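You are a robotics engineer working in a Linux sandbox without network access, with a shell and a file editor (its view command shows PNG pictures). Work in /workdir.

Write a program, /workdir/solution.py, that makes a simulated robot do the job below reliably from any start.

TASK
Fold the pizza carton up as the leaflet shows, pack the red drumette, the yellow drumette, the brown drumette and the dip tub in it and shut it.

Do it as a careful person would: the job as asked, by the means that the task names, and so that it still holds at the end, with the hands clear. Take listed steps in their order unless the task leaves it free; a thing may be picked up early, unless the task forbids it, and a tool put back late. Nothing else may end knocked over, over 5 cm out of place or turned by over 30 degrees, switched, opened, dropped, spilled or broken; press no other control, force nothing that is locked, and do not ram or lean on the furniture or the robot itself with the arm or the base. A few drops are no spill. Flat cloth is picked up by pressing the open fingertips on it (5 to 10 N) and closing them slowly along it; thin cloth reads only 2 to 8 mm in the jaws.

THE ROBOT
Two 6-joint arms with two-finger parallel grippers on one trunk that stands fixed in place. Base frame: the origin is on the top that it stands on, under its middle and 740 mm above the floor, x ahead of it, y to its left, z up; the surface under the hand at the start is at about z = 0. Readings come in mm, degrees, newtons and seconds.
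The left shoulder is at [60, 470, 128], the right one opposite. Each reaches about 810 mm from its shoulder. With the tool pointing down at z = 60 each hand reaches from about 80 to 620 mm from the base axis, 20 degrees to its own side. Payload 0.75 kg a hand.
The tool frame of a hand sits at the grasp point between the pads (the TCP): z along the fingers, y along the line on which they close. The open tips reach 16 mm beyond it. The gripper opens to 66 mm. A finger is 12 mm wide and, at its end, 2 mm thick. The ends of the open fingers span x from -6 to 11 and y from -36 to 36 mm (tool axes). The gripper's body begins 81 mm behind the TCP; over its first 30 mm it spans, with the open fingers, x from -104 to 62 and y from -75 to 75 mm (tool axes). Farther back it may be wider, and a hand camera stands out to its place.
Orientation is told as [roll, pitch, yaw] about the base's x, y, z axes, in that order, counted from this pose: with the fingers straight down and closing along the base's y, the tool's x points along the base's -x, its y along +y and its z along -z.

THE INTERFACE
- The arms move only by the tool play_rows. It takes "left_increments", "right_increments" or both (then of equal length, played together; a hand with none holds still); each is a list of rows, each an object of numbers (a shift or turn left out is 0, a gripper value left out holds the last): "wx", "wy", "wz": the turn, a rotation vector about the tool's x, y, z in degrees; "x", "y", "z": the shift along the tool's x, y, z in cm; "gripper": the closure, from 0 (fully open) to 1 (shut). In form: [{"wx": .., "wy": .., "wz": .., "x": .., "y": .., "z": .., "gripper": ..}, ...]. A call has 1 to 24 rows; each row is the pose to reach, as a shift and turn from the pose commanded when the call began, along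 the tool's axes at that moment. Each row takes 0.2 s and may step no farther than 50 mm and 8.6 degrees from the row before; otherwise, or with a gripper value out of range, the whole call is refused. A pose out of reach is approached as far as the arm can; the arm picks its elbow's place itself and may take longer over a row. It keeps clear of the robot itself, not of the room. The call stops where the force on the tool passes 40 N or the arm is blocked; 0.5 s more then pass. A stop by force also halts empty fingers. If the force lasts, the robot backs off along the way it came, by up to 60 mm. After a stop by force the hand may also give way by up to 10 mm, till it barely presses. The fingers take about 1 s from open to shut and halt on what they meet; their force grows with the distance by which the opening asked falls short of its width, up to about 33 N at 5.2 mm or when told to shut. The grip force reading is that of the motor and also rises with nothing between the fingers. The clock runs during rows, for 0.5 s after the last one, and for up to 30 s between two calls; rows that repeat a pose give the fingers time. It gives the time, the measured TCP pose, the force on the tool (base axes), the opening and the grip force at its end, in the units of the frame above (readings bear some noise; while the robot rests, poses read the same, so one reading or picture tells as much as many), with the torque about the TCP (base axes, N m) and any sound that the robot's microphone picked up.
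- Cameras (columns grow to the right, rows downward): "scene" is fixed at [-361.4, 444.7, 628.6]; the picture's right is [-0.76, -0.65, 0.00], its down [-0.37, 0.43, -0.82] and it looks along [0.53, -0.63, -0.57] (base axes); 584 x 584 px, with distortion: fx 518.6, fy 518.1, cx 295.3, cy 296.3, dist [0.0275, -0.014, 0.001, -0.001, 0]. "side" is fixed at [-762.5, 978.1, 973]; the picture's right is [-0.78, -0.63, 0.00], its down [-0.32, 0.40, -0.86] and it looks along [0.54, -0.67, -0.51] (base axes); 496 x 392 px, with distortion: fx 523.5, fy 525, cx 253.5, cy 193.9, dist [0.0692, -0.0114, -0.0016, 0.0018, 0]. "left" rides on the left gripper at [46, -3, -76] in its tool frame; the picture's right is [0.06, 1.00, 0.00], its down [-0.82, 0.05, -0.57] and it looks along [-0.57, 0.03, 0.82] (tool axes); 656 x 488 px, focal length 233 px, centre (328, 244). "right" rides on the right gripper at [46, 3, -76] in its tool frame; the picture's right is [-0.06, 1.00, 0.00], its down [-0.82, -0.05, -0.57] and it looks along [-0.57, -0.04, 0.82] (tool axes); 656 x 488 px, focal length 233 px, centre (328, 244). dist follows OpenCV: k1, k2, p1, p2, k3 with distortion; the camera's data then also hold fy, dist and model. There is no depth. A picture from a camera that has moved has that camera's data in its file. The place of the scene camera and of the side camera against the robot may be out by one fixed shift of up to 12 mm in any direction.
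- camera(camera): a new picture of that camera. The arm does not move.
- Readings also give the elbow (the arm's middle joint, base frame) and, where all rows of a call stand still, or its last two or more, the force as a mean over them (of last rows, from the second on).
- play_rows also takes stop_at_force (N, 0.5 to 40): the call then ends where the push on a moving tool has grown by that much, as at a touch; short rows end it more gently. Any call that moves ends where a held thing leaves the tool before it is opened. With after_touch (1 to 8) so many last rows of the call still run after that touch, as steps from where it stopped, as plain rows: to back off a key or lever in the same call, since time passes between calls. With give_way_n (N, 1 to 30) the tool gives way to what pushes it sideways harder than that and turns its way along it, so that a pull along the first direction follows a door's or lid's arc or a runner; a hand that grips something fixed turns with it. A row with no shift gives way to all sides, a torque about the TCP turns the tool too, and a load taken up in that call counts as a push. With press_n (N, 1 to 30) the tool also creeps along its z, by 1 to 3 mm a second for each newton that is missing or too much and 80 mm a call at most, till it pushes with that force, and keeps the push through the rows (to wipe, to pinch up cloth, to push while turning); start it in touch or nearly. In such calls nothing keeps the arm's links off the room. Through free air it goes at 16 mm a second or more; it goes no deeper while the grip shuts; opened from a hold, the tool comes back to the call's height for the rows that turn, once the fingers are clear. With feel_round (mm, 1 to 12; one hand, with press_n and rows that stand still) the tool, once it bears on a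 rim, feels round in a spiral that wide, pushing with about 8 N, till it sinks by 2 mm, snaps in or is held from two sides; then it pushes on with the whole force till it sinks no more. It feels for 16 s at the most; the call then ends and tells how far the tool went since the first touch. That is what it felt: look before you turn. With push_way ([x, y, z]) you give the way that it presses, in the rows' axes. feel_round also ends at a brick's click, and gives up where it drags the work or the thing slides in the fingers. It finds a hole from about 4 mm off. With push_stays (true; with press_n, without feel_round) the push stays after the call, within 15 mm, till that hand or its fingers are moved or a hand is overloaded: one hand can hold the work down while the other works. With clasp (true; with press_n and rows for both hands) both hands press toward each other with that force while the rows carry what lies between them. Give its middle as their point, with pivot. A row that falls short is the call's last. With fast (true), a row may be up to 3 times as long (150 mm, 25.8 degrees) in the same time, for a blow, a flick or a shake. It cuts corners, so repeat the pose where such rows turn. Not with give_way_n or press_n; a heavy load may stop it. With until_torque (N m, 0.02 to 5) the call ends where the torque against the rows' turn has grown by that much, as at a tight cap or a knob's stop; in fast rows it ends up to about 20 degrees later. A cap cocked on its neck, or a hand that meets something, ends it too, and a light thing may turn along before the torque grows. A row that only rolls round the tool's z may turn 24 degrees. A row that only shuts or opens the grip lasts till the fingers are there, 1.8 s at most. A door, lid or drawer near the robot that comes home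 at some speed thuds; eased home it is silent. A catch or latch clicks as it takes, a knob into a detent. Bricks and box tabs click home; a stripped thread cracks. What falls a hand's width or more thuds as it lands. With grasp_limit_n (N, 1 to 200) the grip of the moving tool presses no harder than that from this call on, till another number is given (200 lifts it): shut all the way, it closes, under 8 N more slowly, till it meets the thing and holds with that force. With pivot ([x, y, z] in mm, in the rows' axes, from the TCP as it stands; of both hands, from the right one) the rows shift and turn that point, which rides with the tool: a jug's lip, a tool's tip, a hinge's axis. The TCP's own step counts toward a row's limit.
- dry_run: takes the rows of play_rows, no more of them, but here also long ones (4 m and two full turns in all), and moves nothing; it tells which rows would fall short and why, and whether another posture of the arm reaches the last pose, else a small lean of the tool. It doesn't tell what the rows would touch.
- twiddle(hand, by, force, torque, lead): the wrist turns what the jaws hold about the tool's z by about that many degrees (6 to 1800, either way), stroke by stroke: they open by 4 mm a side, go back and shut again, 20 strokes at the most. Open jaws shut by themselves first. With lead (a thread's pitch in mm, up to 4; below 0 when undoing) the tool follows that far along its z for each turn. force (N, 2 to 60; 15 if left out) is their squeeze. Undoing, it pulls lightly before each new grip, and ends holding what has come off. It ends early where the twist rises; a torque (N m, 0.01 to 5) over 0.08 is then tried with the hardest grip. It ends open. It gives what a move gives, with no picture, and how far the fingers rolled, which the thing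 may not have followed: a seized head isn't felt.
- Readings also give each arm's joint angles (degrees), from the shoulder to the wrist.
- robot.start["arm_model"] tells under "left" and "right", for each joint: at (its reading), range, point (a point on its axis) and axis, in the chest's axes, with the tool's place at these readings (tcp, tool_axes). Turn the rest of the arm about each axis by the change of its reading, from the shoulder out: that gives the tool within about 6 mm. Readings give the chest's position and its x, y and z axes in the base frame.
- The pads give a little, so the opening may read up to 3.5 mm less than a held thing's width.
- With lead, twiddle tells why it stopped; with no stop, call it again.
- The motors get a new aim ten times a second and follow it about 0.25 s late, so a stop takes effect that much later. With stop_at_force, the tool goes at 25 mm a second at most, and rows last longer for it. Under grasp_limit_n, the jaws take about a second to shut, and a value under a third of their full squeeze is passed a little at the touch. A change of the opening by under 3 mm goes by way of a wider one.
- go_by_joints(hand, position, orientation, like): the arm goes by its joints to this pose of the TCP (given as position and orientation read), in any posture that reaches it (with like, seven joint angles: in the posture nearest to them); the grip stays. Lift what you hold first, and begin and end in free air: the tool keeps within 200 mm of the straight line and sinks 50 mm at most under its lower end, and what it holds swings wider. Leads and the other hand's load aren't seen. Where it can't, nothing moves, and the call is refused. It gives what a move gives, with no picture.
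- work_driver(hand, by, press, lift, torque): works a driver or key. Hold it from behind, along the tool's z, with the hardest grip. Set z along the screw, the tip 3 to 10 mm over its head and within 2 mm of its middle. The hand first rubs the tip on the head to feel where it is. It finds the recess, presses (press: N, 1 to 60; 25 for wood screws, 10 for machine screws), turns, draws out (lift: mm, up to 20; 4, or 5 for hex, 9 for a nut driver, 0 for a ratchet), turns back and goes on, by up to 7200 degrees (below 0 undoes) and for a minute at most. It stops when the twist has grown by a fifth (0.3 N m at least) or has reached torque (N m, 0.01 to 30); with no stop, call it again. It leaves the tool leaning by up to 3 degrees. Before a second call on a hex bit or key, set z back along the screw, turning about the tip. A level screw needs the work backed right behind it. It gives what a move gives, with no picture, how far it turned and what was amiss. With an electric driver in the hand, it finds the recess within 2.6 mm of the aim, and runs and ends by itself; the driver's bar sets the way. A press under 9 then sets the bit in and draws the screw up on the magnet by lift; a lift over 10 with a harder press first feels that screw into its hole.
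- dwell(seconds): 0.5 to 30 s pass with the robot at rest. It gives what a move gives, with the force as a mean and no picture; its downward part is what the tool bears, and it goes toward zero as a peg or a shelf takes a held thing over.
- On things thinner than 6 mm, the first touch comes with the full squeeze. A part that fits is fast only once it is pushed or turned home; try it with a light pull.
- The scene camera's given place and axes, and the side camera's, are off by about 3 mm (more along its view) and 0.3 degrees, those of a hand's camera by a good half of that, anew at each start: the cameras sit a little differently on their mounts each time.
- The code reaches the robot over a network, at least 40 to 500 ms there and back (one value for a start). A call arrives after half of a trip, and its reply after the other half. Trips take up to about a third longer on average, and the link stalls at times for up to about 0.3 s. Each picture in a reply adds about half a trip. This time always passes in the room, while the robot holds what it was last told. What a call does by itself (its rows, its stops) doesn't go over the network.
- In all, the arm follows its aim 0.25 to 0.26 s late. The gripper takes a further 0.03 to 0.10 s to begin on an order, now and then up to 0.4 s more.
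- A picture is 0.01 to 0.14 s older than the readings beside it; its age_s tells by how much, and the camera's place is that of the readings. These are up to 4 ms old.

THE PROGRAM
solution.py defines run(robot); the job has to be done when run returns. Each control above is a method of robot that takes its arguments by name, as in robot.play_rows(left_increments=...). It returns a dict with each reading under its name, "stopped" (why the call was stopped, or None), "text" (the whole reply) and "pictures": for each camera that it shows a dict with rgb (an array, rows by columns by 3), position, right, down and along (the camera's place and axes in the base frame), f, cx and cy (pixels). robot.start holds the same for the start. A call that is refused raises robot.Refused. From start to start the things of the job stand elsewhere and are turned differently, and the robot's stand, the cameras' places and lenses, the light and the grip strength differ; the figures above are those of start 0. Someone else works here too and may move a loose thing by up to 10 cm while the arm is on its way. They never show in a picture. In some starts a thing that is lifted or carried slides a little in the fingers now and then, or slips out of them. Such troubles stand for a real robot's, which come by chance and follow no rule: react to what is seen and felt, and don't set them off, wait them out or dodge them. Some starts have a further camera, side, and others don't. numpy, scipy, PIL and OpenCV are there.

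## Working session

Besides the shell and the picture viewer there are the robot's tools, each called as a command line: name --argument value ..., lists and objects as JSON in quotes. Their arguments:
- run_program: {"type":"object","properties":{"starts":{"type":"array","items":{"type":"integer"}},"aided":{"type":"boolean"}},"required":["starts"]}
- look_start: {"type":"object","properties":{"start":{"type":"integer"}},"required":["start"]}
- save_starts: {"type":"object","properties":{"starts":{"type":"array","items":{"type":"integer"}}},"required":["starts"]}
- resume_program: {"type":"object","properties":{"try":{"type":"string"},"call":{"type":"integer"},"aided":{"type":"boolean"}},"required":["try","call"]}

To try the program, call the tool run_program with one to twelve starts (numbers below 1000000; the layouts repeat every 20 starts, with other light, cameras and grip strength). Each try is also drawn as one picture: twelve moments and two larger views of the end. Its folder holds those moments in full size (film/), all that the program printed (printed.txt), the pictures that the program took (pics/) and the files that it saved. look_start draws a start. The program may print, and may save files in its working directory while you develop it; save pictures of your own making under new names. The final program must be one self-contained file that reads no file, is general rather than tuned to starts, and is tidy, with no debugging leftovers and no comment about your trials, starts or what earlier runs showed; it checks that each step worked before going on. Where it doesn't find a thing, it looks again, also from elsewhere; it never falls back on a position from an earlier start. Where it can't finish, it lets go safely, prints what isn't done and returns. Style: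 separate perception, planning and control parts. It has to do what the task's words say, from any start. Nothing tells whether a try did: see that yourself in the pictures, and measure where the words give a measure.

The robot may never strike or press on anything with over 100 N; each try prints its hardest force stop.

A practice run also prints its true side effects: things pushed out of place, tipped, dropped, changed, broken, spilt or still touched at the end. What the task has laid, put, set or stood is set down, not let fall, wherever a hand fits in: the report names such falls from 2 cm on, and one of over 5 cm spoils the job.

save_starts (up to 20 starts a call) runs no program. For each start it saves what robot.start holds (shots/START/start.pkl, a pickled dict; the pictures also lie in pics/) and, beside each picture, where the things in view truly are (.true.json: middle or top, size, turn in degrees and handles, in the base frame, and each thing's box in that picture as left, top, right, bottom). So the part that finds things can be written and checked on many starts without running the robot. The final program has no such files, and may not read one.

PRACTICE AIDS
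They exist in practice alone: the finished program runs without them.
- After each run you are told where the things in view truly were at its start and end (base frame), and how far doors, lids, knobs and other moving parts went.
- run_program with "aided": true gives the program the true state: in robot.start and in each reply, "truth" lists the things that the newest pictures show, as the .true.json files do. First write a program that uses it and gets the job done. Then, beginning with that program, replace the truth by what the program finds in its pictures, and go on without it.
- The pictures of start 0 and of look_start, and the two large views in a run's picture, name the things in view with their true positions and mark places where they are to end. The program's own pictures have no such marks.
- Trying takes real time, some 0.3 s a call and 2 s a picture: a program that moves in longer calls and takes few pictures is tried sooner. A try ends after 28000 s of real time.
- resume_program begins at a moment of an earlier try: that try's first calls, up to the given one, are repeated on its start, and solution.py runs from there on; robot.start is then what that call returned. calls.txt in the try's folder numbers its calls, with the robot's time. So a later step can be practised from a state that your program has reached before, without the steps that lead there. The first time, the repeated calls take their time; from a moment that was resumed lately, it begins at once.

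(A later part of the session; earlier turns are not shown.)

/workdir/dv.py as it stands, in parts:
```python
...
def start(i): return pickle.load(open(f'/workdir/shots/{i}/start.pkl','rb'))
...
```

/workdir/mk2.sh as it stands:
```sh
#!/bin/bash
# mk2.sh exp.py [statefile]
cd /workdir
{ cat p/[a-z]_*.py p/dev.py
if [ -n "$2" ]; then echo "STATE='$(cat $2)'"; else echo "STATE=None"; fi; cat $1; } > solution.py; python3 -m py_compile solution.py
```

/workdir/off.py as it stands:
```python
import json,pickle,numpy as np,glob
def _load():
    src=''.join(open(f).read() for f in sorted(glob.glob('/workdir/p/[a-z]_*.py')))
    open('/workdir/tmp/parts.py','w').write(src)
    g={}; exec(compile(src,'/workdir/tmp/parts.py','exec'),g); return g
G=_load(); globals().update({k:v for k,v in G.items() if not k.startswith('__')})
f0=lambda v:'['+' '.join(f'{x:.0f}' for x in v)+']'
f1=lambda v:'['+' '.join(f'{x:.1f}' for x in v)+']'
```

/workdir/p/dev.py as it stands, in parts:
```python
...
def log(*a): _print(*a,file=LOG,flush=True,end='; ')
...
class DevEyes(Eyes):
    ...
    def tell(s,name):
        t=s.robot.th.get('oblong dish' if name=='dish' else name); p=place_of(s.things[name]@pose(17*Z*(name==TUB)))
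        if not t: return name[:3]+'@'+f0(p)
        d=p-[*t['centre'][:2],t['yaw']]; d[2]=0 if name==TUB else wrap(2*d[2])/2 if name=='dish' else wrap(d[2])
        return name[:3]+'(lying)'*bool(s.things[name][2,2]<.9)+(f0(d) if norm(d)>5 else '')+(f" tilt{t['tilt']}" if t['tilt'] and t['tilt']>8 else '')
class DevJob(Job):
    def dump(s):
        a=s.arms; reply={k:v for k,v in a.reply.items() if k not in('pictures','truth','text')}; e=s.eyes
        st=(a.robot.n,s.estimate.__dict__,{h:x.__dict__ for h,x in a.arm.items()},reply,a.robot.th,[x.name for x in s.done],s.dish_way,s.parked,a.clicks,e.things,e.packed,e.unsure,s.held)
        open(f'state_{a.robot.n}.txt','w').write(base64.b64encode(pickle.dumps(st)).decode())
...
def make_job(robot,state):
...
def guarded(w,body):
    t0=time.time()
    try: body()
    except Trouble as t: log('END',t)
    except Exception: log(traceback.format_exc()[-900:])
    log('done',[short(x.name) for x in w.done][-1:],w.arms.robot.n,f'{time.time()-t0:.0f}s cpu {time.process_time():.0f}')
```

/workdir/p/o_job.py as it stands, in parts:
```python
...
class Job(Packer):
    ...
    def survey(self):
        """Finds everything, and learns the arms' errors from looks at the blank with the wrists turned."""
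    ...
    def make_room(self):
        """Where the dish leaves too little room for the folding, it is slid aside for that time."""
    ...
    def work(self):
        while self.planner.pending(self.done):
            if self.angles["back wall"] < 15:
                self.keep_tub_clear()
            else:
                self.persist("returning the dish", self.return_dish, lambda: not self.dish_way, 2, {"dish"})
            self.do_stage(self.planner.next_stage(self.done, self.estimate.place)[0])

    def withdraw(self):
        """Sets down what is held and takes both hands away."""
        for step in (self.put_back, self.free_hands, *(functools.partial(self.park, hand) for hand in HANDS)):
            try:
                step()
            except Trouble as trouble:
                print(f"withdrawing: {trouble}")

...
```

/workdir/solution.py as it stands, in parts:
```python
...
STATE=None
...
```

```bash
cd /workdir && cat mock.py; cat p/dev.py
```

```text
# whole job against ideal arms and eyes with a little noise: catches coding slips and reach troubles
import sys,time,traceback,dv
from off import *
from sim import layout,short
def go(i,seed):
    rng=np.random.default_rng(seed); st=dv.start(i); est=Estimate(st); room=Room(); th=layout(i); out=[]
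    class MA(Arms):
        n=0
        def _call(s,control,hands,**a):
            MA.n+=1; r=dict(stopped=None)
            for h in HANDS:
                rows=a.get(h+'_increments')
                if rows:
                    assert len(rows)<=24
                    T=[np.eye(4)]+[pose(10*np.array([x['x'],x['y'],x['z']]),from_rotvec(np.array([x['wx'],x['wy'],x['wz']]))) for x in rows]
                    assert all(rows_between(p,q,50,8.6)==1 for p,q in zip(T,T[1:]))
                arm=s.arm[h]; T=tool_pose(h,arm.q)
                r.update({h+'_position':T[:3,3],h+'_orientation':Rotation.from_matrix(T[:3,:3]@TOOL_DOWN).as_euler('xyz',degrees=True),h+'_wrist_force':[0,0,arm.push+1],h+'_opening':arm.opening or 30})
            s.reply=r
    class ME(Eyes):
        def look(s,*c): return []
        def find(s,name,views):
            s._note(name,s.things[name]@pose([*rng.normal(0,1.5,2),0],turn(Z,180*rng.integers(2)*(name=='dish')))); return True
        def find_blank(s,views): return True
        def check(s,*h):
            k=1 if s.handled else .25
            est.x[est.PLACE]+=rng.normal(0,[2.5*k,2.5*k,1*k])
            for p in s.unsure: est.x[est.slot(p)]+=rng.normal(0,1.5)
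            s._allow_for_creep(h); s.handled=False; s.unsure=set(); s.before=est.x.copy()
    class R: start=st
    eyes=ME(R,est,room); arms=MA(R,est); w=Job(arms,eyes,room)
    est.x[:24]=rng.normal(0,Estimate.ARM_SPREAD*2)*.8
    est.x[est.PLACE]=[*th['pizza carton']['centre'][:2],th['pizza carton']['yaw']]
    P=lambda t:flat_pose([*t['centre'][:2],t['yaw']])
    eyes.things={'dish':P(th['oblong dish']),'leaflet':P(th['leaflet']),TUB:flat_pose([*th[TUB]['centre'][:2],0])}
    for n,y,a in(('red',62,0),('yellow',0,180),('brown',-61,0)): eyes.things[n+' drumette']=shifted(P(th[n+' drumette']),4*Z) if n+' drumette' in th else eyes.things['dish']@pose((0,y,4),turn(Z,a))
    if seed>100: eyes.things[TUB]=flat_pose([*th[TUB]['centre'][:2],rng.uniform(0,360)])@ON_ITS_SIDE
    ro=w._roll_over; sh=w.shut; cnt=[0]
    def shut(*a):
        sh(*a); cnt[0]+=1
        if seed>100 and cnt[0]<3: eyes.expect(est.place,1,1,eyes.shapes[cnt[0]])
    w.shut=shut; se=w._seat_tabs
    def seat(h): se(h); arms.clicks=2*(seed<100 or w.presses>0)
    w._seat_tabs=seat
    def roll(*a): ro(*a)
    w._roll_over=roll; sl=w.slide
    def slide(pl,hold): out.append(short(w.planner.next_stage(w.done,est.place)[0].name)+('~' if hold.how=='rest' else '')+f0(pl[-1])); sl(pl,hold)
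    w.slide=slide; G['print']=lambda t:out.append('**'+t); t0=time.time()
    try: w.survey(); w.make_room(); w.work(); w.withdraw()
    except Trouble as t: out.append(f'**END {t}')
    except Exception: out.append(traceback.format_exc()[-700:])
    print(i,f'{time.time()-t0:.0f}s',MA.n,*out,flush=True)
for a in sys.argv[1:]: go(int(a)%20,int(a))

# ---------------------------------------------------------------- dev
import pickle,base64,traceback,time,sys
TRACE=open('trace.pkl','wb')
LOG=open('log.txt','w')
def log(*a): _print(*a,file=LOG,flush=True,end='; ')
_print=print
def print(*a,**k): log('PRINT',str(a[0]).replace('the force on the tool passed its limit at','force').split('(the readings')[0][:90])
def f1(v): return '['+' '.join(f'{x:.1f}' for x in v)+']'
def f0(v): return '['+' '.join(f'{x:.0f}'.replace('-0','0') if abs(x)<.5 else f'{x:.0f}' for x in v)+']'
SHORT={'left side':'LS','right side':'RS','left front ear':'LFE','right front ear':'RFE','left back ear':'LBE','right back ear':'RBE','front wall':'FW','wall top':'WT','inner wall':'IW','back wall':'BW','lid':'LID','flap':'FL','left wing':'LW','right wing':'RW'}
TRUE={k:'pizza carton '+{'flap':'lid flap','left wing':'left lid wing','right wing':'right lid wing'}.get(k,k) for k in SHORT}
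def short(n): return SHORT.get(n,n[:3])
class Spy:
    """robot wrapper that keeps the newest truth and counts calls"""
    def __init__(s,robot,n=0):
        s.r=robot; s.start=robot.start; s.Refused=robot.Refused; s.th={}; s.n=n; s.now={}; s.keep(robot.start)
    def keep(s,r):
        t={t['name']:t for t in r.get('truth') or []}; s.now.update(t); s.th.update(t); return r
    def __getattr__(s,k):
        def call(**a):
            if k!='camera': s.now={}
            r=getattr(s.r,k)(**a); s.n+=1
            extra={k:str(v)[:70] for k,v in r.items() if k not in('text','truth','pictures','time_s','stopped') and not k.startswith(('left_','right_','chest','left joints','right joints','stops so','stopped in')) and v}
            if extra: log('!',s.n,*extra.values())
            s.keep(r)
            if k=='play_rows' and s.job: s.trace(r,a)
            return r
        return call
    job=None
    def trace(s,r,a):
        w=s.job; e=w.estimate; t=s.now.get('pizza carton'); Ci=inv(e.carton); f=sys._getframe(); who=[]
        while f:
            if f.f_code.co_name not in('trace','call','_call','_play','move','<lambda>'): who.append(f.f_code.co_name)
            f=f.f_back
        H={h:dict(tip=apply(Ci@e.tool(h,read_joints(r,h)),FINGERTIP),goal=apply(Ci@w.arms.goal(h),FINGERTIP),F=Ci[:3,:3]@r[h+'_wrist_force'],o=r[h+'_opening'],g=r[h+'_gripper_force'],p=w.arms.arm[h].push,moved=h+'_increments' in a,q=read_joints(r,h)) for h in HANDS}
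        pickle.dump(dict(n=s.n,who=who[:2],H=H,stopped=r['stopped'],est=e.place,place=s.place() if t else None,tilt=t and t['tilt'],angles={SHORT[k]:s.now[v]['now'] for k,v in TRUE.items() if v in s.now}),TRACE); TRACE.flush()
    def angles(s): return {k:s.th[v]['now'] for k,v in TRUE.items() if v in s.th}
    def place(s):
        t=s.th.get('pizza carton'); return np.array([*t['centre'][:2],t['yaw']],float) if t else None
    def tr(s):
        t=s.now.get('pizza carton'); o=''
        if t: o+=f"C{f0(t['centre'])} y{t['yaw']%360:.0f} "+(f"t{t['tilt']} " if t['tilt'] else '')
        return o+' '.join(f"{SHORT[k]}{s.now[v]['now']:.0f}" for k,v in TRUE.items() if v in s.now and abs(s.now[v]['now'])>1.5)
class DevEyes(Eyes):
    said=None
    def record(s,what,pre):
        r=s.robot; pics={v.name:{**v.picture,'rgb':cv2.imencode('.png',v.picture['rgb'])[1].tobytes()} for v in s.views}; a=s.job.arms
        pickle.dump(dict(n=r.n,what=what,pics=pics,pre=pre,x=s.estimate.x.copy(),mount=s.estimate.mount,place=r.place(),angles=r.angles(),live=list(r.now),seen=dict(s.things),
            things={n:t for n,t in r.th.items() if 'carton' not in n},q={h:a.joints(h) for h in HANDS}),open(f'rec_{r.n:04d}.pkl','wb'))
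    def check(s,*hands):
        e=s.estimate; r=s.robot; pre=(e.x.copy(),e.cov.copy(),s.before,set(s.unsure),s.handled); t0=time.process_time()
        try: super().check(*hands)
        finally: s.record('check',pre)
        A=e.angles(); T={k:v for k,v in r.angles().items() if TRUE[k] in r.now}; o=[]; s.said=s.said or dict.fromkeys(A,0)
        for k,a in A.items():
            bad=k in T and abs(T[k]-a)>6 and not(k in FRONT[1:] and a>60)
            if abs(a-s.said[k])>7 or bad: o.append(f'{SHORT[k]}{a:.0f}'+(f'({T[k]:.0f})' if bad else '')+'?'*(k in s.unsure)); s.said[k]=a
        if 'pizza carton' in r.now:
            d=e.place-r.place(); d[2]=wrap(d[2])
            if norm(d[:2])>9 or abs(d[2])>2.5: o.append('err'+f0(d))
        d=e.place-pre[0][e.PLACE]
        if norm(d[:2])>22 or abs(d[2])>7: o.append('surprise'+f0(d))
        q=match_quality(s.views,e.x)
        if q<1.0: o.append(f'q{q:.1f}')
        if time.process_time()-t0>25: o.append(f'{time.process_time()-t0:.0f}s')
        if o: log(r.n,*o)
        s.job.dump()
    def spot(s,hand,name,*others):
        try: super().spot(hand,name,*others)
        finally: s.record(name,None)
        log(s.robot.n,s.tell(name))
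    def tell(s,name):
        t=s.robot.th.get('oblong dish' if name=='dish' else name); p=place_of(s.things[name]@pose(17*Z*(name==TUB)))
        if not t: return name[:3]+'@'+f0(p)
        d=p-[*t['centre'][:2],t['yaw']]; d[2]=0 if name==TUB else wrap(2*d[2])/2 if name=='dish' else wrap(d[2])
        return name[:3]+'(lying)'*bool(s.things[name][2,2]<.9)+(f0(d) if norm(d)>5 else '')+(f" tilt{t['tilt']}" if t['tilt'] and t['tilt']>8 else '')
class DevJob(Job):
    def dump(s):
        a=s.arms; reply={k:v for k,v in a.reply.items() if k not in('pictures','truth','text')}; e=s.eyes
        st=(a.robot.n,s.estimate.__dict__,{h:x.__dict__ for h,x in a.arm.items()},reply,a.robot.th,[x.name for x in s.done],s.dish_way,s.parked,a.clicks,e.things,e.packed,e.unsure,s.held)
        open(f'state_{a.robot.n}.txt','w').write(base64.b64encode(pickle.dumps(st)).decode())
    def state(s,h):
        Ci=inv(s.estimate.carton); T=s.arms.tool(h); G=s.arms.goal(h); rd=lambda k:s.arms.reading(h,k)
        return f"{h[0].upper()}{f0(apply(Ci@T,FINGERTIP))} e{f0(Ci[:3,:3]@(T[:3,3]-G[:3,3]))} F{f0(Ci[:3,:3]@rd('wrist_force'))} o{rd('opening')} g{rd('gripper_force'):.0f}"
def make_job(robot,state):
    spy=Spy(robot); room=Room()
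    if state is None: est=Estimate(robot.start); arms=Arms(spy,est); eyes=DevEyes(spy,est,room); w=DevJob(arms,eyes,room)
    else:
        est=Estimate.__new__(Estimate); arms=Arms.__new__(Arms); arms.robot=spy; arms.estimate=est; arms.arm={}
        spy.n,est.__dict__,arm,arms.reply,th,names,home,parked,arms.clicks,things,packed,unsure,held=pickle.loads(base64.b64decode(state)); spy.th={**th,**spy.th}; est.__dict__.setdefault('first_cov',np.diag(np.r_[Estimate.ARM_SPREAD*2,np.ones(23)]**2))
        for h in HANDS: arms.arm[h]=Arm.__new__(Arm); arms.arm[h].__dict__=arm[h]
        eyes=DevEyes(spy,est,room); w=DevJob(arms,eyes,room); eyes.things,eyes.packed,eyes.unsure,w.held,w.dish_way,w.parked=things,packed if isinstance(packed,dict) else {n:inv(est.carton)@things[n] for n in packed},unsure,held,home if isinstance(home,list) else [],parked; eyes.locked=arms.clicks>0; w.presses=int('tabs' in names)
        for n in SOLIDS:
            if n not in packed and not(held and held[0]==n): room.set(n,SOLIDS[n](things[n]))
        st={x.name:x for g in w.planner.groups for x in g}; w.done=[st[n] for n in names]
    eyes.job=spy.job=w; plan0=Planner.plan; said=[None]
    def plan(*a):
        p=plan0(*a)
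        t='none' if p is None else f">{f0(p.way[-1])}" if len(p.way)>1 else f"{p.option.hand[0]}{str(p.option.how if not isinstance(p.option.how,tuple) else [x for x in p.option.how if np.isscalar(x)]).replace(' ','')}{short(p.helper.how) if p.helper and isinstance(p.helper.how,str) else ''}"
        if t!=said[0]: log(t+(f' {p.ease:.2f}' if p and p.ease<.7 else ''))
        said[0]=t; return p
    Planner.plan=plan
    return w
def fine(w,n=1,least=3):
    mv=w.move
    def move(h,steps,**k):
        if len(steps)<least: return mv(h,steps,**k)
        for i in range(0,len(steps),n): mv(h,steps[i:i+n],**k)
    w.move=move
def guarded(w,body):
    t0=time.time()
    try: body()
    except Trouble as t: log('END',t)
    except Exception: log(traceback.format_exc()[-900:])
    log('done',[short(x.name) for x in w.done][-1:],w.arms.robot.n,f'{time.time()-t0:.0f}s cpu {time.process_time():.0f}')
```

```bash
cd /workdir && sed -n 1,260p p/n_skills.py
```

```text
# ======================================================================================
# Control: getting about, and moving the carton
# ======================================================================================

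PARKING = {"left": pose((210, 330, 270), pointing(-40)), "right": pose((230, -620, 330), pointing(-40))}


class Worker:
    """The two arms and the eyes in their room."""

    def __init__(self, arms, eyes, planner):
        self.arms, self.eyes, self.planner, self.room, self.estimate = arms, eyes, planner, planner.room, arms.estimate
        self.parked = dict.fromkeys(HANDS, False)

    @property
    def angles(self):
        return self.estimate.angles()

    def move(self, hand, steps, **options):
        self.arms.move({hand: steps}, **options)

    def placed(self, steps):
        """Steps in the carton's frame, as steps in the room."""
        return [step._replace(pose=self.estimate.carton @ step.pose) for step in steps]

    def card(self):
        return apply(self.estimate.carton, carton_points(self.angles))

    def reach(self, hand, tool, opening=None, carrying=False):
        """Takes a hand through free air to a pose."""
        other, card = OTHER[hand], self.card()
        middles, radii = arm_balls(other, self.arms.goal(other), self.arms.arm[other].q)
        balls = np.vstack([middles, card]), np.r_[radii + 10, np.full(len(card), 4.0)]
        goal = self.estimate.joints(hand, tool)
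        if joint_margin(goal) < 1:
            raise Trouble(f"the {hand} hand can't reach")
        route = self.room.route(hand, self.arms.arm[hand].q, goal, balls)
        self.parked[hand] = False
        self.arms.follow(hand, route, opening, carrying)

    def park(self, hand):
        if not self.parked[hand]:
            self.reach(hand, PARKING[hand])
            self.parked[hand] = True

    def go_to_see(self, hand, points, yaws=range(-90, 91, 30)):
        """Brings a hand's camera to where it sees these points. Tells if it got there."""
        with contextlib.suppress(Trouble):
            tool = viewpoint(self.room, hand, self.estimate.mount[hand], points, self.card(), yaws)
            self.park(OTHER[hand])
            self.reach(hand, tool, FULL_OPENING)
            return True
        return False

    def within_reach(self, hand, tool):
        """The pose, drawn towards the shoulder as far as the arm needs it."""
        home = SHOULDER[hand] - apply(tool, -HAND_LENGTH * Z)
        poses = (shifted(tool, back * home / norm(home)) for back in (0, 6, 12, 24, 48, -12, -24))
        return next((tool for tool in poses if joint_margin(self.estimate.joints(hand, tool)) > 2), self.arms.goal(hand))

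    def rise(self, hand, height=70.0):
        self.move(hand, [Step(push=0), Step(self.within_reach(hand, shifted(self.arms.goal(hand), height * Z)))])

    def free_hands(self):
        for hand in HANDS:
            if apply(self.arms.goal(hand), FINGERTIP)[2] < 70:
                wider = min(FULL_OPENING, max(self.arms.reading(hand, "opening") + 12, 26))
                back = self.within_reach(hand, self.arms.goal(hand) @ pose(-25 * Z))
                self.move(hand, [Step(opening=wider, push=0), Step(), Step(back, speed=8)])
                self.rise(hand, 55)

    def rest_on(self, hand, down, force, spread=12, level=CARD):
        """Puts the fingertips down and presses."""
        self.arms.arm[hand].bearing = 0
        self.arms.land(hand, [Step(shifted(down, 40 * Z), spread), Step(shifted(down, 9 * Z)), Step(down, speed=3)], level)
        self.move(hand, [Step(down, push=0.6 * force)])
        self.arms.bear(hand, force)

    def approach(self, option, opening):
        """Goes to an option's first pose and has a close look. Tells the option's poses as they are then."""
        self.reach(option.hand, option.tools(self.estimate.carton)[0], opening)
        self.eyes.check(option.hand)
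        return option.tools(self.estimate.carton)

    def take_hold(self, hold):
        """Grips a standing wall."""
        above, down, *_ = self.approach(hold, 34)
        self.move(hold.hand, [Step(above), Step(down, speed=12), Step(opening=0), Step()], grasp_limit_n=200)

    def let_go(self, hand):
        back = self.within_reach(hand, self.arms.goal(hand) @ pose(-52 * Z))
        self.move(hand, [Step(opening=26, push=0), Step(back, speed=15)])

    def slide(self, places, hold):
        """Moves the carton over the table, through these places."""
        hand = hold.hand
        self.park(OTHER[hand])
        if hold.how == "rest":
            self.rest_on(hand, self.approach(hold, 12)[1], 15)
        else:
            self.take_hold(hold)
        amiss = self.estimate.place - places[0]
        amiss[2] = wrap(amiss[2])
        places = places + amiss * Z * (hold.how == "rest")
        amiss[2] *= hold.how != "rest"
        tools = hold.tools(flat_pose(places + np.linspace(amiss, 0, len(places))))[1:, 1]
        if hold.how == "rest":
            self.arms.drag(hand, tools, 16)
            self.rise(hand)
        else:
            self.move(hand, [Step(tool, speed=14, spin=4) for tool in tools] + [Step()])
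            self.let_go(hand)
        self.eyes.expect(places[-1], 6, 5 if hold.how == "rest" else 3)
        self.eyes.check(hand)

    def prepare(self, need_at, outlook):
        """Brings the carton to where a step can be done, and tells how."""
        for moves in range(10):
            ahead = outlook if moves < 5 else outlook // HOPELESS * HOPELESS
            need = need_at(self.angles)
            plan = self.planner.plan(need, self.estimate.place, self.angles, ahead)
            if plan and len(plan.way) > 1:
                leg = self.planner.leg(plan.way, carton_points(self.angles), slide_holds(self.angles, self.eyes.contents()))
                if leg:
                    self.slide(*leg)
                    continue
                plan = self.planner.plan_here(need, self.estimate.place)
            if plan is None:
                raise Trouble("there is no room for it")
            self.park(OTHER[plan.option.hand] if plan.helper is None else plan.option.hand)
            return plan
        raise Trouble("the carton doesn't come to where it is needed")


# ======================================================================================
# Control: folding
# ======================================================================================


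class Folder(Worker):
    """Folds the carton's panels."""

    creased = frozenset()  # a panel that was felt to bend; the cameras can hardly tell a slight bend from none
    presses = 0  # how often the wall top was pressed down

    def _meet_flat_edge(self, hand, pinch, width, opening):
        """Sets one fingertip on the card and the other against its edge, just off the table."""
        arms, arm, roll = self.arms, self.arms.arm[hand], -2.9

        def outer_height():
            return apply(arms.tool(hand), FINGERTIP - pinch.flip * arms.reading(hand, "opening") / 2 * Y)[2]

        arm.bearing = -pinch.flip
        arms.land(hand, [Step(pinch.outer(-5, arm.opening, width + 8, 12)), Step(pinch.outer(-5, opening, width + 8, 7), opening),
                         Step(pinch.outer(-5, opening, width + 8), speed=3)], 0.0)
        self.move(hand, [Step(pinch.outer(-5, opening, width - 5), push=6, speed=3)])
        table, arm.bearing = outer_height(), pinch.flip
        for _ in range(4):
            self.move(hand, [Step(pinch.inner(roll, opening, width - opening - 5), push=max(arm.push, 18), spin=1), Step()])
            arms.bear(hand, 26)
            hover = outer_height() - table
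            if 0.12 < hover < 0.7:
                break
            roll += 0.7 if hover <= 0.12 else -np.degrees((hover - 0.35) / opening)
        return roll, width - opening - 5

    def _meet_raised_edge(self, hand, pinch, width, angle, force):
        """Sets one fingertip into the crease, with the panel's edge next to the other finger."""
        arm, roll, x = self.arms.arm[hand], -1.5, -4.0
        opening = min(arm.opening - 3.5, width * (cos(angle) - 0.13 * sin(angle)) - x + 5)
        arm.bearing = pinch.flip
        self.arms.land(hand, [Step(pinch.inner(roll, arm.opening, x - 2, 14)), Step(pinch.inner(roll, opening, x, 9), opening),
                              Step(pinch.inner(roll, opening, x), speed=3)], CARD)
        self.move(hand, [Step(pinch.inner(roll, opening, x), push=0.55 * force)])
        self.arms.bear(hand, force)
        return roll, x

    def _roll_up(self, hand, pinch, roll, x, top, force):
        """Squeezes the panel's edge and rolls about the inner fingertip, then lets the panel go. Tells for what share
        of the roll the edge stayed on the finger."""
        arms = self.arms
        self.move(hand, [Step(pinch.inner(roll, arms.arm[hand].opening - 3, x), 0), Step()], grasp_limit_n=13)
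        opening, rolls = arms.reading(hand, "opening"), np.linspace(roll, top, int(np.ceil(top / 12)) + 1)[1:]
        share = 0.0
        for roll in rolls if opening > 12 else []:
            x -= 8 / len(rolls)
            self.move(hand, [Step(pinch.inner(roll, opening, x), push=arms.push_for(hand, force), spin=4)])
            before, opening = opening, arms.reading(hand, "opening")
            if opening < before - 10:
                break
            share = roll / top
        self.move(hand, [Step(push=0.4 * arms.arm[hand].push), Step(pinch.inner(roll, opening + 4, x, 6), opening + 4, 0),
                         Step(pinch.inner(roll, 66, x, 14), 66, speed=6),
                         Step(pinch.inner(0, 66, x + 10, 75))])
        return share

    def _fold_over(self, hand, pinch, x, top):
        """Shuts the fingers on a panel that stands half up and folds it over, so that it springs back less."""
        start = self.arms.arm[hand].opening
        shut = [Step(pinch.inner(-3, opening, x * opening / start, CARD + max(0, 18 - opening) * 0.8), opening - 3,
                     self.arms.arm[hand].push * (opening > 16)) for opening in np.linspace(start, 4, int(start / 5))[1:]]
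        self.move(hand, shut + [Step(opening=0), Step()], grasp_limit_n=200)
        arc = [Step(astride(pinch.frame, pinch.flip, angle, 14)) for angle in np.linspace(90, top, 10)]
        self.move(hand, arc + [Step()])
        self.move(hand, arc[::-1] + [Step(opening=26), Step(astride(pinch.frame, pinch.flip, 88, 85))])

    def _press_over(self, hand, pinch):
        """One fingertip pins the lid; the other lays a standing wing flat and lets it come back."""
        def step(x, z, pin=(-40, CARD), **how):
            outer, inner = np.array([x, 0, z]), np.array([pin[0], 0, pin[1]])
            return Step(pinch.frame @ between_tips(outer, inner, -pinch.flip, -Z), min(66, norm(outer - inner)), **how)

        self.arms.arm[hand].bearing = pinch.flip
        ready = step(26, 7, speed=3)
        self.arms.land(hand, [ready._replace(pose=shifted(ready.pose, 9 * Z), speed=20), ready], CARD)
        self.arms.bear(hand, 22)
        for tip in ((20, 20), (8, 27), (-5, 29), (-15, 26), (-22, 20), (-26, 13)):
            self.move(hand, [step(*tip, push=self.arms.push_for(hand, 26), spin=4)], grasp_limit_n=200)
        self.move(hand, [step(-26, 9, (-46, 5)), step(-25, 6, (-52, 7)), Step(), Step()])
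        self.move(hand, [step(-26, 13, (-52, 12), push=0), step(-14, 30, (-52, 25)), step(8, 38, (-52, 35)), step(8, 90, (-52, 90))])

    def _bend_back(self, hand, pinch, angle):
        """One fingertip pins the lid; the other, as the hand opens, bends the flap back down to this angle."""
        self.arms.arm[hand].bearing = pinch.flip
        self.arms.land(hand, [Step(pinch.inner(4, 8, -18, 60), 8), Step(pinch.inner(4, 8, -18, 10)), Step(pinch.inner(4, 8, -18), speed=3)], CARD)
        self.arms.bear(hand, 18)
        self.move(hand, [Step(pinch.inner(0.6 * angle, opening, -18), opening) for opening in range(13, 49, 5)] + [Step()], grasp_limit_n=200)
        self.move(hand, [Step(pinch.inner(4, 12, -18, 8), 12, 0, speed=6), Step(pinch.inner(0, 12, -18, 75))])

    def raise_panel(self, name, plan):
        """One stroke that leaves a panel higher than it was: the first ones lift its edge, the last folds it over."""
        hand, (flip, along), width = plan.option.hand, plan.option.how, PANEL_WIDTH[name]
        self.approach(plan.option, 66 if self.angles[name] > 60 else min(66, width + 18))
        pinch = Pinch(self.estimate.carton @ crease_frame(name, {}, along), flip)
        angle, share = max(self.angles[name], 9.0 * (name in self.creased)), 1.0
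        if name == "flap" and angle > 50:
            self._bend_back(hand, pinch, max(6.0, 97 - angle * 1.2))
            folded, drift = 82, 0
        elif name in SIDES and angle > 60 or name == "flap" and angle > 44:
            return
        elif angle > 60:
            self._press_over(hand, pinch)
            folded, drift = 165, 2
        elif angle < 4:
            share = self._roll_up(hand, pinch, *self._meet_flat_edge(hand, pinch, width, width + 6), 23, 26)
            folded, drift = 29 * share, 20 * share
        elif angle < 32:
            force, top = 24 if angle < 15 else 18, np.interp(angle, (24, 29), (45, 35)) if name == "flap" else 45
            share = self._roll_up(hand, pinch, *self._meet_raised_edge(hand, pinch, width, angle, force), top, force)
            folded, drift = max((angle + top + 6) * share, (angle / 0.62 + 12) * (share > 0 or angle > 15)), 12 * share
        else:
            top = np.interp(angle, (36, 44), (95, 103)) if name == "flap" else 143
            self._fold_over(hand, pinch, self._meet_raised_edge(hand, pinch, width, angle, 14)[1], top)
            folded, drift = top - 8, 3
        self.creased = {name} if share > 0.9 else set()
        self.eyes.expect(self.estimate.place - drift * pinch.frame[:3, 0], 8, 2, {name: springs_back_to(folded)})
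        self.eyes.check(hand)
```

```bash
cd /workdir && sed -n 261,501p p/n_skills.py
```

```text
    def _hold(self, hold, upright=False, force=7):
        """Grips a wall and holds it down. Tells what angle the wall will go back to."""
        self.take_hold(hold)
        rest = self.angles[hold.how]
        self.move(hold.hand, [Step(hold.tools(self.estimate.carton)[-1], push=force, speed=5, spin=3)])
        self.eyes.expect(self.estimate.place, 2, 1, {hold.how: 88 if upright else min(rest + 8, 90)} if rest < 84 else {})
        return {hold.how: rest} if rest < 84 else {}

    def fold_ear(self, name, plan):
        """One hand holds the carton while the other sweeps the ear round, well past square."""
        hand = plan.option.hand
        let_go = self._hold(plan.helper)
        self.approach(plan.option, 0)
        tools = leaning_home(hand, ear_arc(name, self.angles), *plan.option.how).tools(self.estimate.carton)
        self.move(hand, [Step(tool, speed=14) for tool in tools])
        self.let_go(OTHER[hand])
        self.eyes.expect(self.estimate.place, 3, 2, {name: 88 if "back" in name else 72, **let_go})
        self.eyes.check(hand)

    def lift_front(self, _, plan):
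        """One hand holds the carton and tips it for a moment, so that the other gets a finger under the front."""
        hand, holder = plan.option.hand, plan.helper.hand
        let_go = self._hold(plan.helper, upright=True)
        self.approach(plan.option, 60)
        above, ready, under, *arc = self.estimate.carton @ front_lift(*plan.option.how)
        held = self.arms.goal(holder)
        leaning = plan.helper.tools(self.estimate.carton)[1]  # with the side upright, the front wall would jam under its ear
        self.arms.move({hand: [Step(above), Step(ready, speed=10)], holder: [Step(shifted(held, 28 * Z), push=0, speed=8)]})
        self.move(hand, [Step(under, speed=7), Step()])
        self.move(holder, [Step(shifted(held, 14 * Z), speed=8), Step(opening=12), Step(leaning, speed=8, spin=4),
                           Step(opening=0), Step(push=12)])
        self.move(hand, [Step(tool, speed=10) for tool in arc])
        self.rise(hand, 50)
        self.let_go(holder)
        self.eyes.expect(self.estimate.place, 6, 3, {"front wall": 46, "wall top": 30, **let_go})
        self.eyes.check(hand)

    def _seat_tabs(self, hand):
        """Squeezes the double wall. As the squeeze eases, the fingers slide down it and drag the tabs into their slots."""
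        self.move(hand, [Step(opening=0), Step(), Step()], grasp_limit_n=200)
        self.arms.arm[hand].bearing = 0
        for squeeze in (24, 18, 14, 12, 10, 8, 6, 4):
            if self.arms.clicks < 2:
                self.move(hand, [Step(push=self.arms.push_for(hand, 22)), Step(), Step()], grasp_limit_n=squeeze)
        self.move(hand, [Step(opening=20), Step(push=0)])
        self.let_go(hand)

    def _roll_over(self, hand, how):
        steps = self.placed(front_roll(self.angles, *how))
        self.arms.arm[hand].bearing = how[0]
        self.move(hand, steps[:5] + [step._replace(push=4) for step in steps[5:7]] + [Step()])
        self.move(hand, [steps[7], Step()])
        self.move(hand, steps[8:14] + [step._replace(speed=4) for step in steps[14:]])
        self.move(hand, self.placed([Step(front_grip(*how, 100, 8), 8, speed=3)]) + [Step(opening=0), Step()], grasp_limit_n=200)
        for angle in (86, 100, 84, 100, 80):  # the tabs scrape over the bottom; rocking the grip takes the load off them
            if self.arms.reading(hand, "opening") > 14:
                self.move(hand, self.placed([Step(front_grip(*how, angle, 8), spin=3)]) + [Step()])
        self._seat_tabs(hand)

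    def roll_front(self, _, plan):
        """One hand holds a side upright while the other rolls the inner wall over the ears."""
        hand, how = plan.option.hand, plan.option.how
        let_go = self._hold(plan.helper, upright=True, force=14)
        self.approach(plan.option, 63)
        before = {panel: self.angles[panel] for panel in LOCKED} | let_go
        self._roll_over(hand, how)
        self.let_go(OTHER[hand])
        rolled = {**dict.fromkeys(LOCKED, 90), "wall top": 80, "inner wall": 99}
        sprung = {**before, "wall top": 40, "inner wall": 58}
        self.eyes.locked = self.arms.clicks > 0
        self.eyes.expect(self.estimate.place, 4, 2, rolled, [] if self.eyes.locked else [sprung, before])
        self.eyes.check(hand)

    def press_front(self, _, plan):
        """Presses on the wall top till the tabs click home."""
        hand = plan.option.hand
        above, down, over, around = self.approach(plan.option, 0)
        if self.presses:
            self.reach(hand, over, 40)
            self.move(hand, [Step(around, speed=10)])
            self._seat_tabs(hand)
            above, down, *_ = self.approach(plan.option, 0)
        self.arms.arm[hand].bearing = 0
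        self.move(hand, [Step(above), Step(shifted(down, 7 * Z)), Step(down, push=8, speed=3), Step()])
        self.arms.bear(hand, 29)
        self.rise(hand, 45)
        self.presses, self.eyes.locked = self.presses + 1, self.arms.clicks > 0
        self.eyes.expect(self.estimate.place, 2, 1)
        self.eyes.check(hand)

    def raise_back(self, _, plan):
        """One hand pins the bottom while the other swings the back wall up, and the lid a little farther."""
        hand = plan.option.hand
        self.rest_on(OTHER[hand], self.approach(plan.helper, 12)[1], 11)
        self.approach(plan.option, 56)
        self.move(hand, [Step(tool, speed=16) for tool in self.estimate.carton @ back_lift(self.angles, *plan.option.how)])
        self.rise(hand, 50)
        self.let_go(OTHER[hand])
        self.eyes.expect(self.estimate.place, 6, 3, {"back wall": 30})
        self.eyes.check(hand)


# ======================================================================================
# Control: carrying things, and shutting the lid
# ======================================================================================


class Packer(Folder):
    """Moves the loose things and shuts the carton."""

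    held = None  # (name, hand, the tool's pose where it was picked up)

    def pick(self, name, hand, spun, grip):
        """Comes down in stages and looks again at each, as the thing may be moved meanwhile."""
        def tool(height=0.0):
            return shifted(self.eyes.things[name] @ pose(rot=turn(Z, spun)) @ grip, height * Z)

        def is_steady():
            before = tool()
            self.eyes.spot(hand, name)
            if self.room.ease(hand, np.array([[tool(CARRY_HEIGHT), tool()]]), (name, "dish"))[0] < 0.1:
                raise Trouble(f"the {name} needs another grip")
            return norm((tool() - before)[:3, 3]) < 14 and norm(rotvec(before[:3, :3].T @ tool()[:3, :3])) < 20

        for _ in range(3):
            self.reach(hand, tool(CARRY_HEIGHT), 66 if name == TUB else 54)
            if is_steady():
                self.move(hand, [Step(tool(38), speed=12), Step()])
                if is_steady():
                    break
                self.rise(hand, 35)
        else:
            raise Trouble(f"the {name} doesn't stay put")
        self.move(hand, [Step(tool(30), speed=9), Step(tool(), speed=9)], stop_at_force=20)
        self.move(hand, [Step(opening=0), Step(), Step()], grasp_limit_n=24)
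        if self.arms.reading(hand, "opening") < 20:
            raise Trouble(f"the {name} isn't in the fingers")
        self.held = name, hand, tool()
        self.room.set(name)
        self.move(hand, [Step(tool(CARRY_HEIGHT), speed=14)], carrying=True)

    def put(self, name, hand, tool):
        wider = min(FULL_OPENING, self.arms.reading(hand, "opening") + 8)
        self.move(hand, [Step(shifted(tool, CARRY_HEIGHT * Z), speed=12), Step(shifted(tool, 10 * Z), speed=12),
                         Step(shifted(tool, -Z), speed=4), Step()], carrying=True)
        self.eyes.things[name], self.held = tool @ inv(self.held[2]) @ self.eyes.things[name], None
        self.move(hand, [Step(opening=wider), Step(), Step(shifted(tool, CARRY_HEIGHT * Z), speed=12)])
        self.eyes.spot(hand, name)

    def put_back(self):
        """What a hand still holds goes back to where it came from."""
        if self.held and self.arms.reading(self.held[1], "opening") > 20:
            name, hand, tool = self.held
            self.reach(hand, shifted(tool, CARRY_HEIGHT * Z), carrying=True)
            self.put(name, hand, tool)
        self.held = None

    def pack(self, name, plan):
        hand = plan.option.hand
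        self.pick(name, hand, *plan.option.how)
        self.reach(hand, plan.option.tools(self.estimate.carton)[0], carrying=True)
        self.eyes.check(hand)
        self.put(name, hand, plan.option.tools(self.estimate.carton)[1])

    def put_tub_aside(self, swept):
        found = tub_move(self.room, self.eyes.things[TUB], self.card(), swept)
        if found:
            (hand, spun, grip), tool = found
            self.park(OTHER[hand])
            self.pick(TUB, hand, spun, grip)
            self.reach(hand, shifted(tool, CARRY_HEIGHT * Z), carrying=True)
            self.put(TUB, hand, tool)

    def drag_dish(self, goal):
        """Slides the dish to a point, with the fingertips on its floor."""
        def dish():
            return self.eyes.things["dish"]

        _, hand, tips = dish_drags(self.room, dish(), (goal - dish()[:3, 3])[None])[0]
        if hand is None:
            raise Trouble("no hand can move the dish")
        self.park(OTHER[hand])
        self.reach(hand, shifted(dish() @ tips, 75 * Z), 40)
        self.eyes.spot(hand, "dish")
        self.rest_on(hand, dish() @ tips, 15, 40, DISH_FLOOR)
        way = goal - dish()[:3, 3]
        self.arms.drag(hand, pose(np.linspace(0, way, int(norm(way) / 12) + 2)) @ dish() @ tips, 16)
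        self.rise(hand)
        self.eyes.things.update({name: shifted(self.eyes.things[name], way) for name in ("dish", *DRUMETTES)})
        self.eyes.spot(hand, "dish", *DRUMETTES)

    def _swing_lid(self, rear, front, swing, rest, take):
        """The front hand holds the carton down while the rear hand swings the lid over, and then takes it from there."""
        self.arms.land(front, self.placed(rest), 51.0)
        self.arms.bear(front, 16)
        self.reach(rear, self.placed(swing)[0].pose, 0)
        self.move(rear, self.placed(swing)[1:])
        self.move(front, [Step(push=0)] + self.placed(take)[:3])
        self.eyes.expect(self.estimate.place, 3, 1, {"back wall": 88, "lid": 60, "flap": self.angles["flap"] + 12})
        self.eyes.check(front)
        self.move(front, self.placed(take)[3:])

    def _tuck_flap(self, rear, front, poke, sink, press, least_push):
        """The flap's spring pushes the hands apart, so the front hand aims farther by as much as they give. If they
        feel less than the least push, the finger has slid off the flap, which then isn't pressed down."""
        def farther(steps, way):
            return [step._replace(pose=shifted(step.pose, way * inward)) for step in self.placed(steps)]

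        def pushed_in(hand):
            return apply(self.arms.tool(hand) - self.arms.goal(hand), FINGERTIP) @ inward

        inward, give = self.estimate.carton[:3, 1], 2.0
        for steps in (poke, poke[-1:], poke[-1:]):
            self.move(front, farther(steps, give) + [Step()])
            give = np.clip(pushed_in(rear) - pushed_in(front) + 3, 3, 30)
        if (np.array(self.arms.reading(rear, "wrist_force")) - self.arms.reading(front, "wrist_force")) @ inward > least_push:
            self.move(front, farther(poke[-1:] + sink, give))
            self.move(front, self.placed(press) + [Step(push=6), Step()])

    def shut(self, _, plan):
        """The rear hand swings the lid over and backs the carton while the front hand tucks the flap in."""
        rear, front, ajar = plan.option.hand, plan.helper.hand, lid_turn(self.angles) > AJAR
        self.approach(plan.helper, 3)
        if ajar != (lid_turn(self.angles) > AJAR) or lid_turn(self.angles) > SHUT:
            return
        swing, back = lid_swing(self.angles, *plan.option.how)
        ready, take, *tuck = flap_tuck(self.angles, *plan.helper.how)
        self.arms.arm[front].bearing = -plan.helper.how[1]
        if ajar:
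            self.reach(rear, self.placed(back)[2].pose, 0)
            self.move(rear, self.placed(back)[3:])
            self.move(front, self.placed(ready + take))
        else:
            self._swing_lid(rear, front, swing, ready, take)
            self.move(rear, self.placed(back))
        self._tuck_flap(rear, front, *tuck, least_push=-np.inf if ajar else 4)
        self.rise(front)
        self.move(rear, self.placed(back)[-2:-4:-1])
        home, *amiss = (dict(zip(("back wall", "lid", "flap"), shape)) for shape in ((88, 92, 88), (85, 79, 88), (84, 64, 45), (55, 50, 45)))
        self.eyes.expect(self.estimate.place, 4, 2, home, amiss)
        self.eyes.check(front)
```

```bash
cd /workdir && sed -i 's/def find(s,name,views):/def find(s,name,views,in_passing=False):/' mock.py && (OMP_NUM_THREADS=1 timeout 500 python3 mock.py 1 115 9 > tmp/m1.txt 2>&1 & sleep 2; OMP_NUM_THREADS=1 timeout 500 python3 mock.py 6 8 13 > tmp/m2.txt 2>&1 & sleep 2;  wait); cat tmp/m1.txt tmp/m2.txt; nproc
```

```text
1 22s 404 RS[180 -190 -180] RFE[210 -145 -195] IW[225 -70 -215] RW[195 -55 -200] flap[210 -55 -170] RD[195 -10 -165]
15 23s 517 LS~[90 -130 178] RS[60 35 90] RS[60 35 90] RS[60 35 90] FW[60 -10 85] IW[135 -10 90] RBE[195 20 90] LW[195 35 140] RW[195 50 165] RW[180 50 165] RW[195 50 160] flap[225 5 140] flap[225 5 140] BW[225 -10 130] RD[195 5 155]
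9 41s 455 RS[180 95 115] RS[195 95 115] LFE[180 110 115] LFE[180 110 115] LFE[180 110 115] IW[210 110 105] RW[210 110 0] RW[210 110 -5] LW[210 95 -35] LW[210 80 -35] RD[195 65 -45] lid[195 50 -55]
6 71s 465 LS~[15 -175 165] RS[15 35 165] RS[15 170 210] RS[15 170 235] RS[225 170 250] RFE[240 155 280] IW[240 155 290] RBE[210 80 295] RW[195 95 295] BW[225 65 325] RD[405 65 300] RD[405 65 275] lid[330 20 285] lid[195 -10 290]
8 99s 470 LS~[45 -205 177] RS[210 -55 145] RS[240 -55 135] RW[240 -25 140] BW[210 -40 180] BW[210 -40 180] RD[210 110 200] RD[240 110 235] RD[465 20 270] DT[390 65 305] lid[375 65 315]
13 28s 436 LS~[60 -160 -177] RS[90 155 -220] LFE[105 170 -220] RFE[90 95 -215] IW[105 110 -225] LBE[120 170 -225] RBE[135 170 -275] RW[135 200 -410] LW[135 215 -415] BW[135 125 -385] RD[105 140 -395] lid[135 140 -390]
2
```

```bash
cd /workdir && grep -n "def lid_turn" p/*.py; sed -n '/^def lid_turn/,/^def leaflet_stages/p' p/f_moves.py; grep -n "AJAR" p/*.py
```

```text
p/f_moves.py:334:def lid_turn(angles):
def lid_turn(angles):
    """How far the lid is over. From AJAR on its wings hold it; from LANDED on the flap has reached the front wall."""
    return angles["back wall"] + angles["lid"]


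def flap_point(wall, lid, flap, x, off, far=24.0):
    """A point off the flap's outer face, so far from its crease."""
    return apply(panel_frames({"back wall": wall, "lid": lid, "flap": flap})["flap"], [x, 298 + far, -off])


def lid_swing(angles, x, yaw, lean, towards):
    """Steps with which the rear hand swings the lid over by its flap, and later stands behind the back wall."""
    def step(tip, share=1.0, speed=16):
        return Step(with_tip_at(tip, pointing(yaw, lean * share, towards)), speed=speed)

    wall, lid, flap = (angles[name] for name in ("back wall", "lid", "flap"))
    shapes = [*np.linspace((wall, lid), (90, min(lid + 14, 48)), 6), *np.linspace((90, min(lid + 14, 48)), (90, 62), 5)[1:]]
    ready, over = flap_point(wall, lid, flap, -1.3 * x, 28), np.interp(wall + lid, (40, 140), (0, 1))
    swing = [step(ready + (50 - 35 * over) * Z, over), step(ready, over)]
    swing += [step(flap_point(*shape, flap + 6, -1.3 * x, 4, 22), share) for shape, share in zip(shapes, np.linspace(over, 1, 10))]
    back = [step((-1.3 * x, -55, 155)), step((0, 70, 110)), step((x, 108, 75)), step((x, 106, 30), speed=12), step((x, 93, 30), speed=4)]
    return swing, back


def flap_tuck(angles, x, flip, sway):
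    """Steps with which the front hand gets ready, takes the lid over, pokes the flap in behind the inner wall, and
    presses the lid down with its other finger. To get ready it rests on the front wall; if the lid is ajar, it
    pushes on the flap's edge instead, to crease it more."""
    def step(tip, lean, opening, speed):
        rot = turn(Y, sway) @ turn(X, lean) @ pointing(90 - 90 * flip)
        return Step(with_tip_at(tip, rot, -flip * opening / 2), opening, speed=speed)

    wall, lid, flap = (angles["back wall"], angles["lid"] + 2, 58) if lid_turn(angles) > AJAR else (90, 62, angles["flap"])
    ready = [step((x, -85, z), 40, 3, speed) for z, speed in ((95, 25), (59, 12), (51, 3))]
    take = [step((x, -122, 72), 38, 10, 14), step((x, -130, 125), 34, 25, 14), step(flap_point(wall, lid, flap, x, 22), 30, 46, 14),
            step(flap_point(wall, lid + 2, flap + 9, x, 1), 30, 46, 5)]
    poke = [step(flap_point(*shape, x, 1), 30, 46, 3) for shape in np.linspace((wall, lid + 3, max(72, flap + 18)), (90, 72, 110), 4)]
    sink = [step((x, -72, 66), 30, 46, 4), step((x, -73, 57), 30, 46, 4), step((x, -74, 56), 22, 40, 4)]
    press = [step((x, -84, 57), 12, 40, 4), step((x, -86, 59), -4, 40, 4)]
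    if lid_turn(angles) > LANDED:
        return take[:1], [step((x, -100, 68), 30, 46, 12)], sink[:1], sink, press
    if lid_turn(angles) > AJAR:
        low, high = (flap_point(wall, lid - lift, angle, x, 0, 39) - [0, 6, 26] for lift, angle in ((2, 30), (7, 122)))
        ready = [step(tip, 8, 0, speed) for tip, speed in ((low - 20 * Y, 14), (low, 6), (high, 5), (high, 5), (low - 20 * Y, 8))]
        take = take[1:]
    return ready, take, poke, sink, press


def shut_need(angles):
    options, helpers, ajar = [], [], lid_turn(angles) > AJAR
    for x in (-40, 40):
        for yaw, leaning in itertools.product((0, 90, 180, 270), ((18, 90), (25, 90 + x), (25, 90 + 2 * x))):
            swing, back = lid_swing(angles, x, yaw, *leaning)
            steps = ([back[2], back[-1]] if ajar else [swing[i] for i in (0, 1, 7, -1, -1)]) + [back[-1], back[-1]]
            options += [fixed_to_carton(hand, [step.pose for step in steps], (x, yaw, *leaning), leaning[0]) for hand in HANDS]
        for flip, sway in itertools.product((1, -1), (0, -22, 22)):
            ready, take, poke, _, press = flap_tuck(angles, x, flip, sway)
            steps = ([ready[0], take[0]] if ajar else [ready[0], ready[2], ready[2], ready[2], take[2]]) + [poke[-1], press[-1]]
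            helpers += [fixed_to_carton(hand, [step.pose for step in steps], (x, flip, sway), abs(sway)) for hand in HANDS]
    shapes = [angles] + [{**angles, "back wall": wall, "lid": lid} for wall, lid in ((60, 10), (90, 15), (90, 60)) if not ajar]
    return Need(carton_points(*shapes), options, helpers, lambda option, helper: option.how[0] == helper.how[0], in_step=True)


def leaflet_stages(ways_to_pick, contents):
p/f_moves.py:10:AJAR, LANDED, SHUT = 135.0, 160.0, 172.0
p/f_moves.py:335:    """How far the lid is over. From AJAR on its wings hold it; from LANDED on the flap has reached the front wall."""
p/f_moves.py:366:    wall, lid, flap = (angles["back wall"], angles["lid"] + 2, 58) if lid_turn(angles) > AJAR else (90, 62, angles["flap"])
p/f_moves.py:375:    if lid_turn(angles) > AJAR:
p/f_moves.py:383:    options, helpers, ajar = [], [], lid_turn(angles) > AJAR
p/n_skills.py:482:        rear, front, ajar = plan.option.hand, plan.helper.hand, lid_turn(self.angles) > AJAR
p/n_skills.py:484:        if ajar != (lid_turn(self.angles) > AJAR) or lid_turn(self.angles) > SHUT:
```

```bash
cd /workdir && cat > exp/full2.py <<'E'
def run(robot):
    w=make_job(robot,STATE)
    if int(abs(robot.start['left_position'][0])*10)%5<2:
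        log('FORCED'); tf=w._tuck_flap
        w._tuck_flap=lambda *a,least_push: tf(*a,least_push=least_push if least_push<0 else 999)
    def body():
        if not STATE:
            w.survey(); log(*[w.eyes.tell(n) for n in w.eyes.things]); w.dump(); w.make_room()
        w.work(); w.withdraw()
    guarded(w,body)
E
./mk2.sh exp/full2.py
```

```text
(no output)
```

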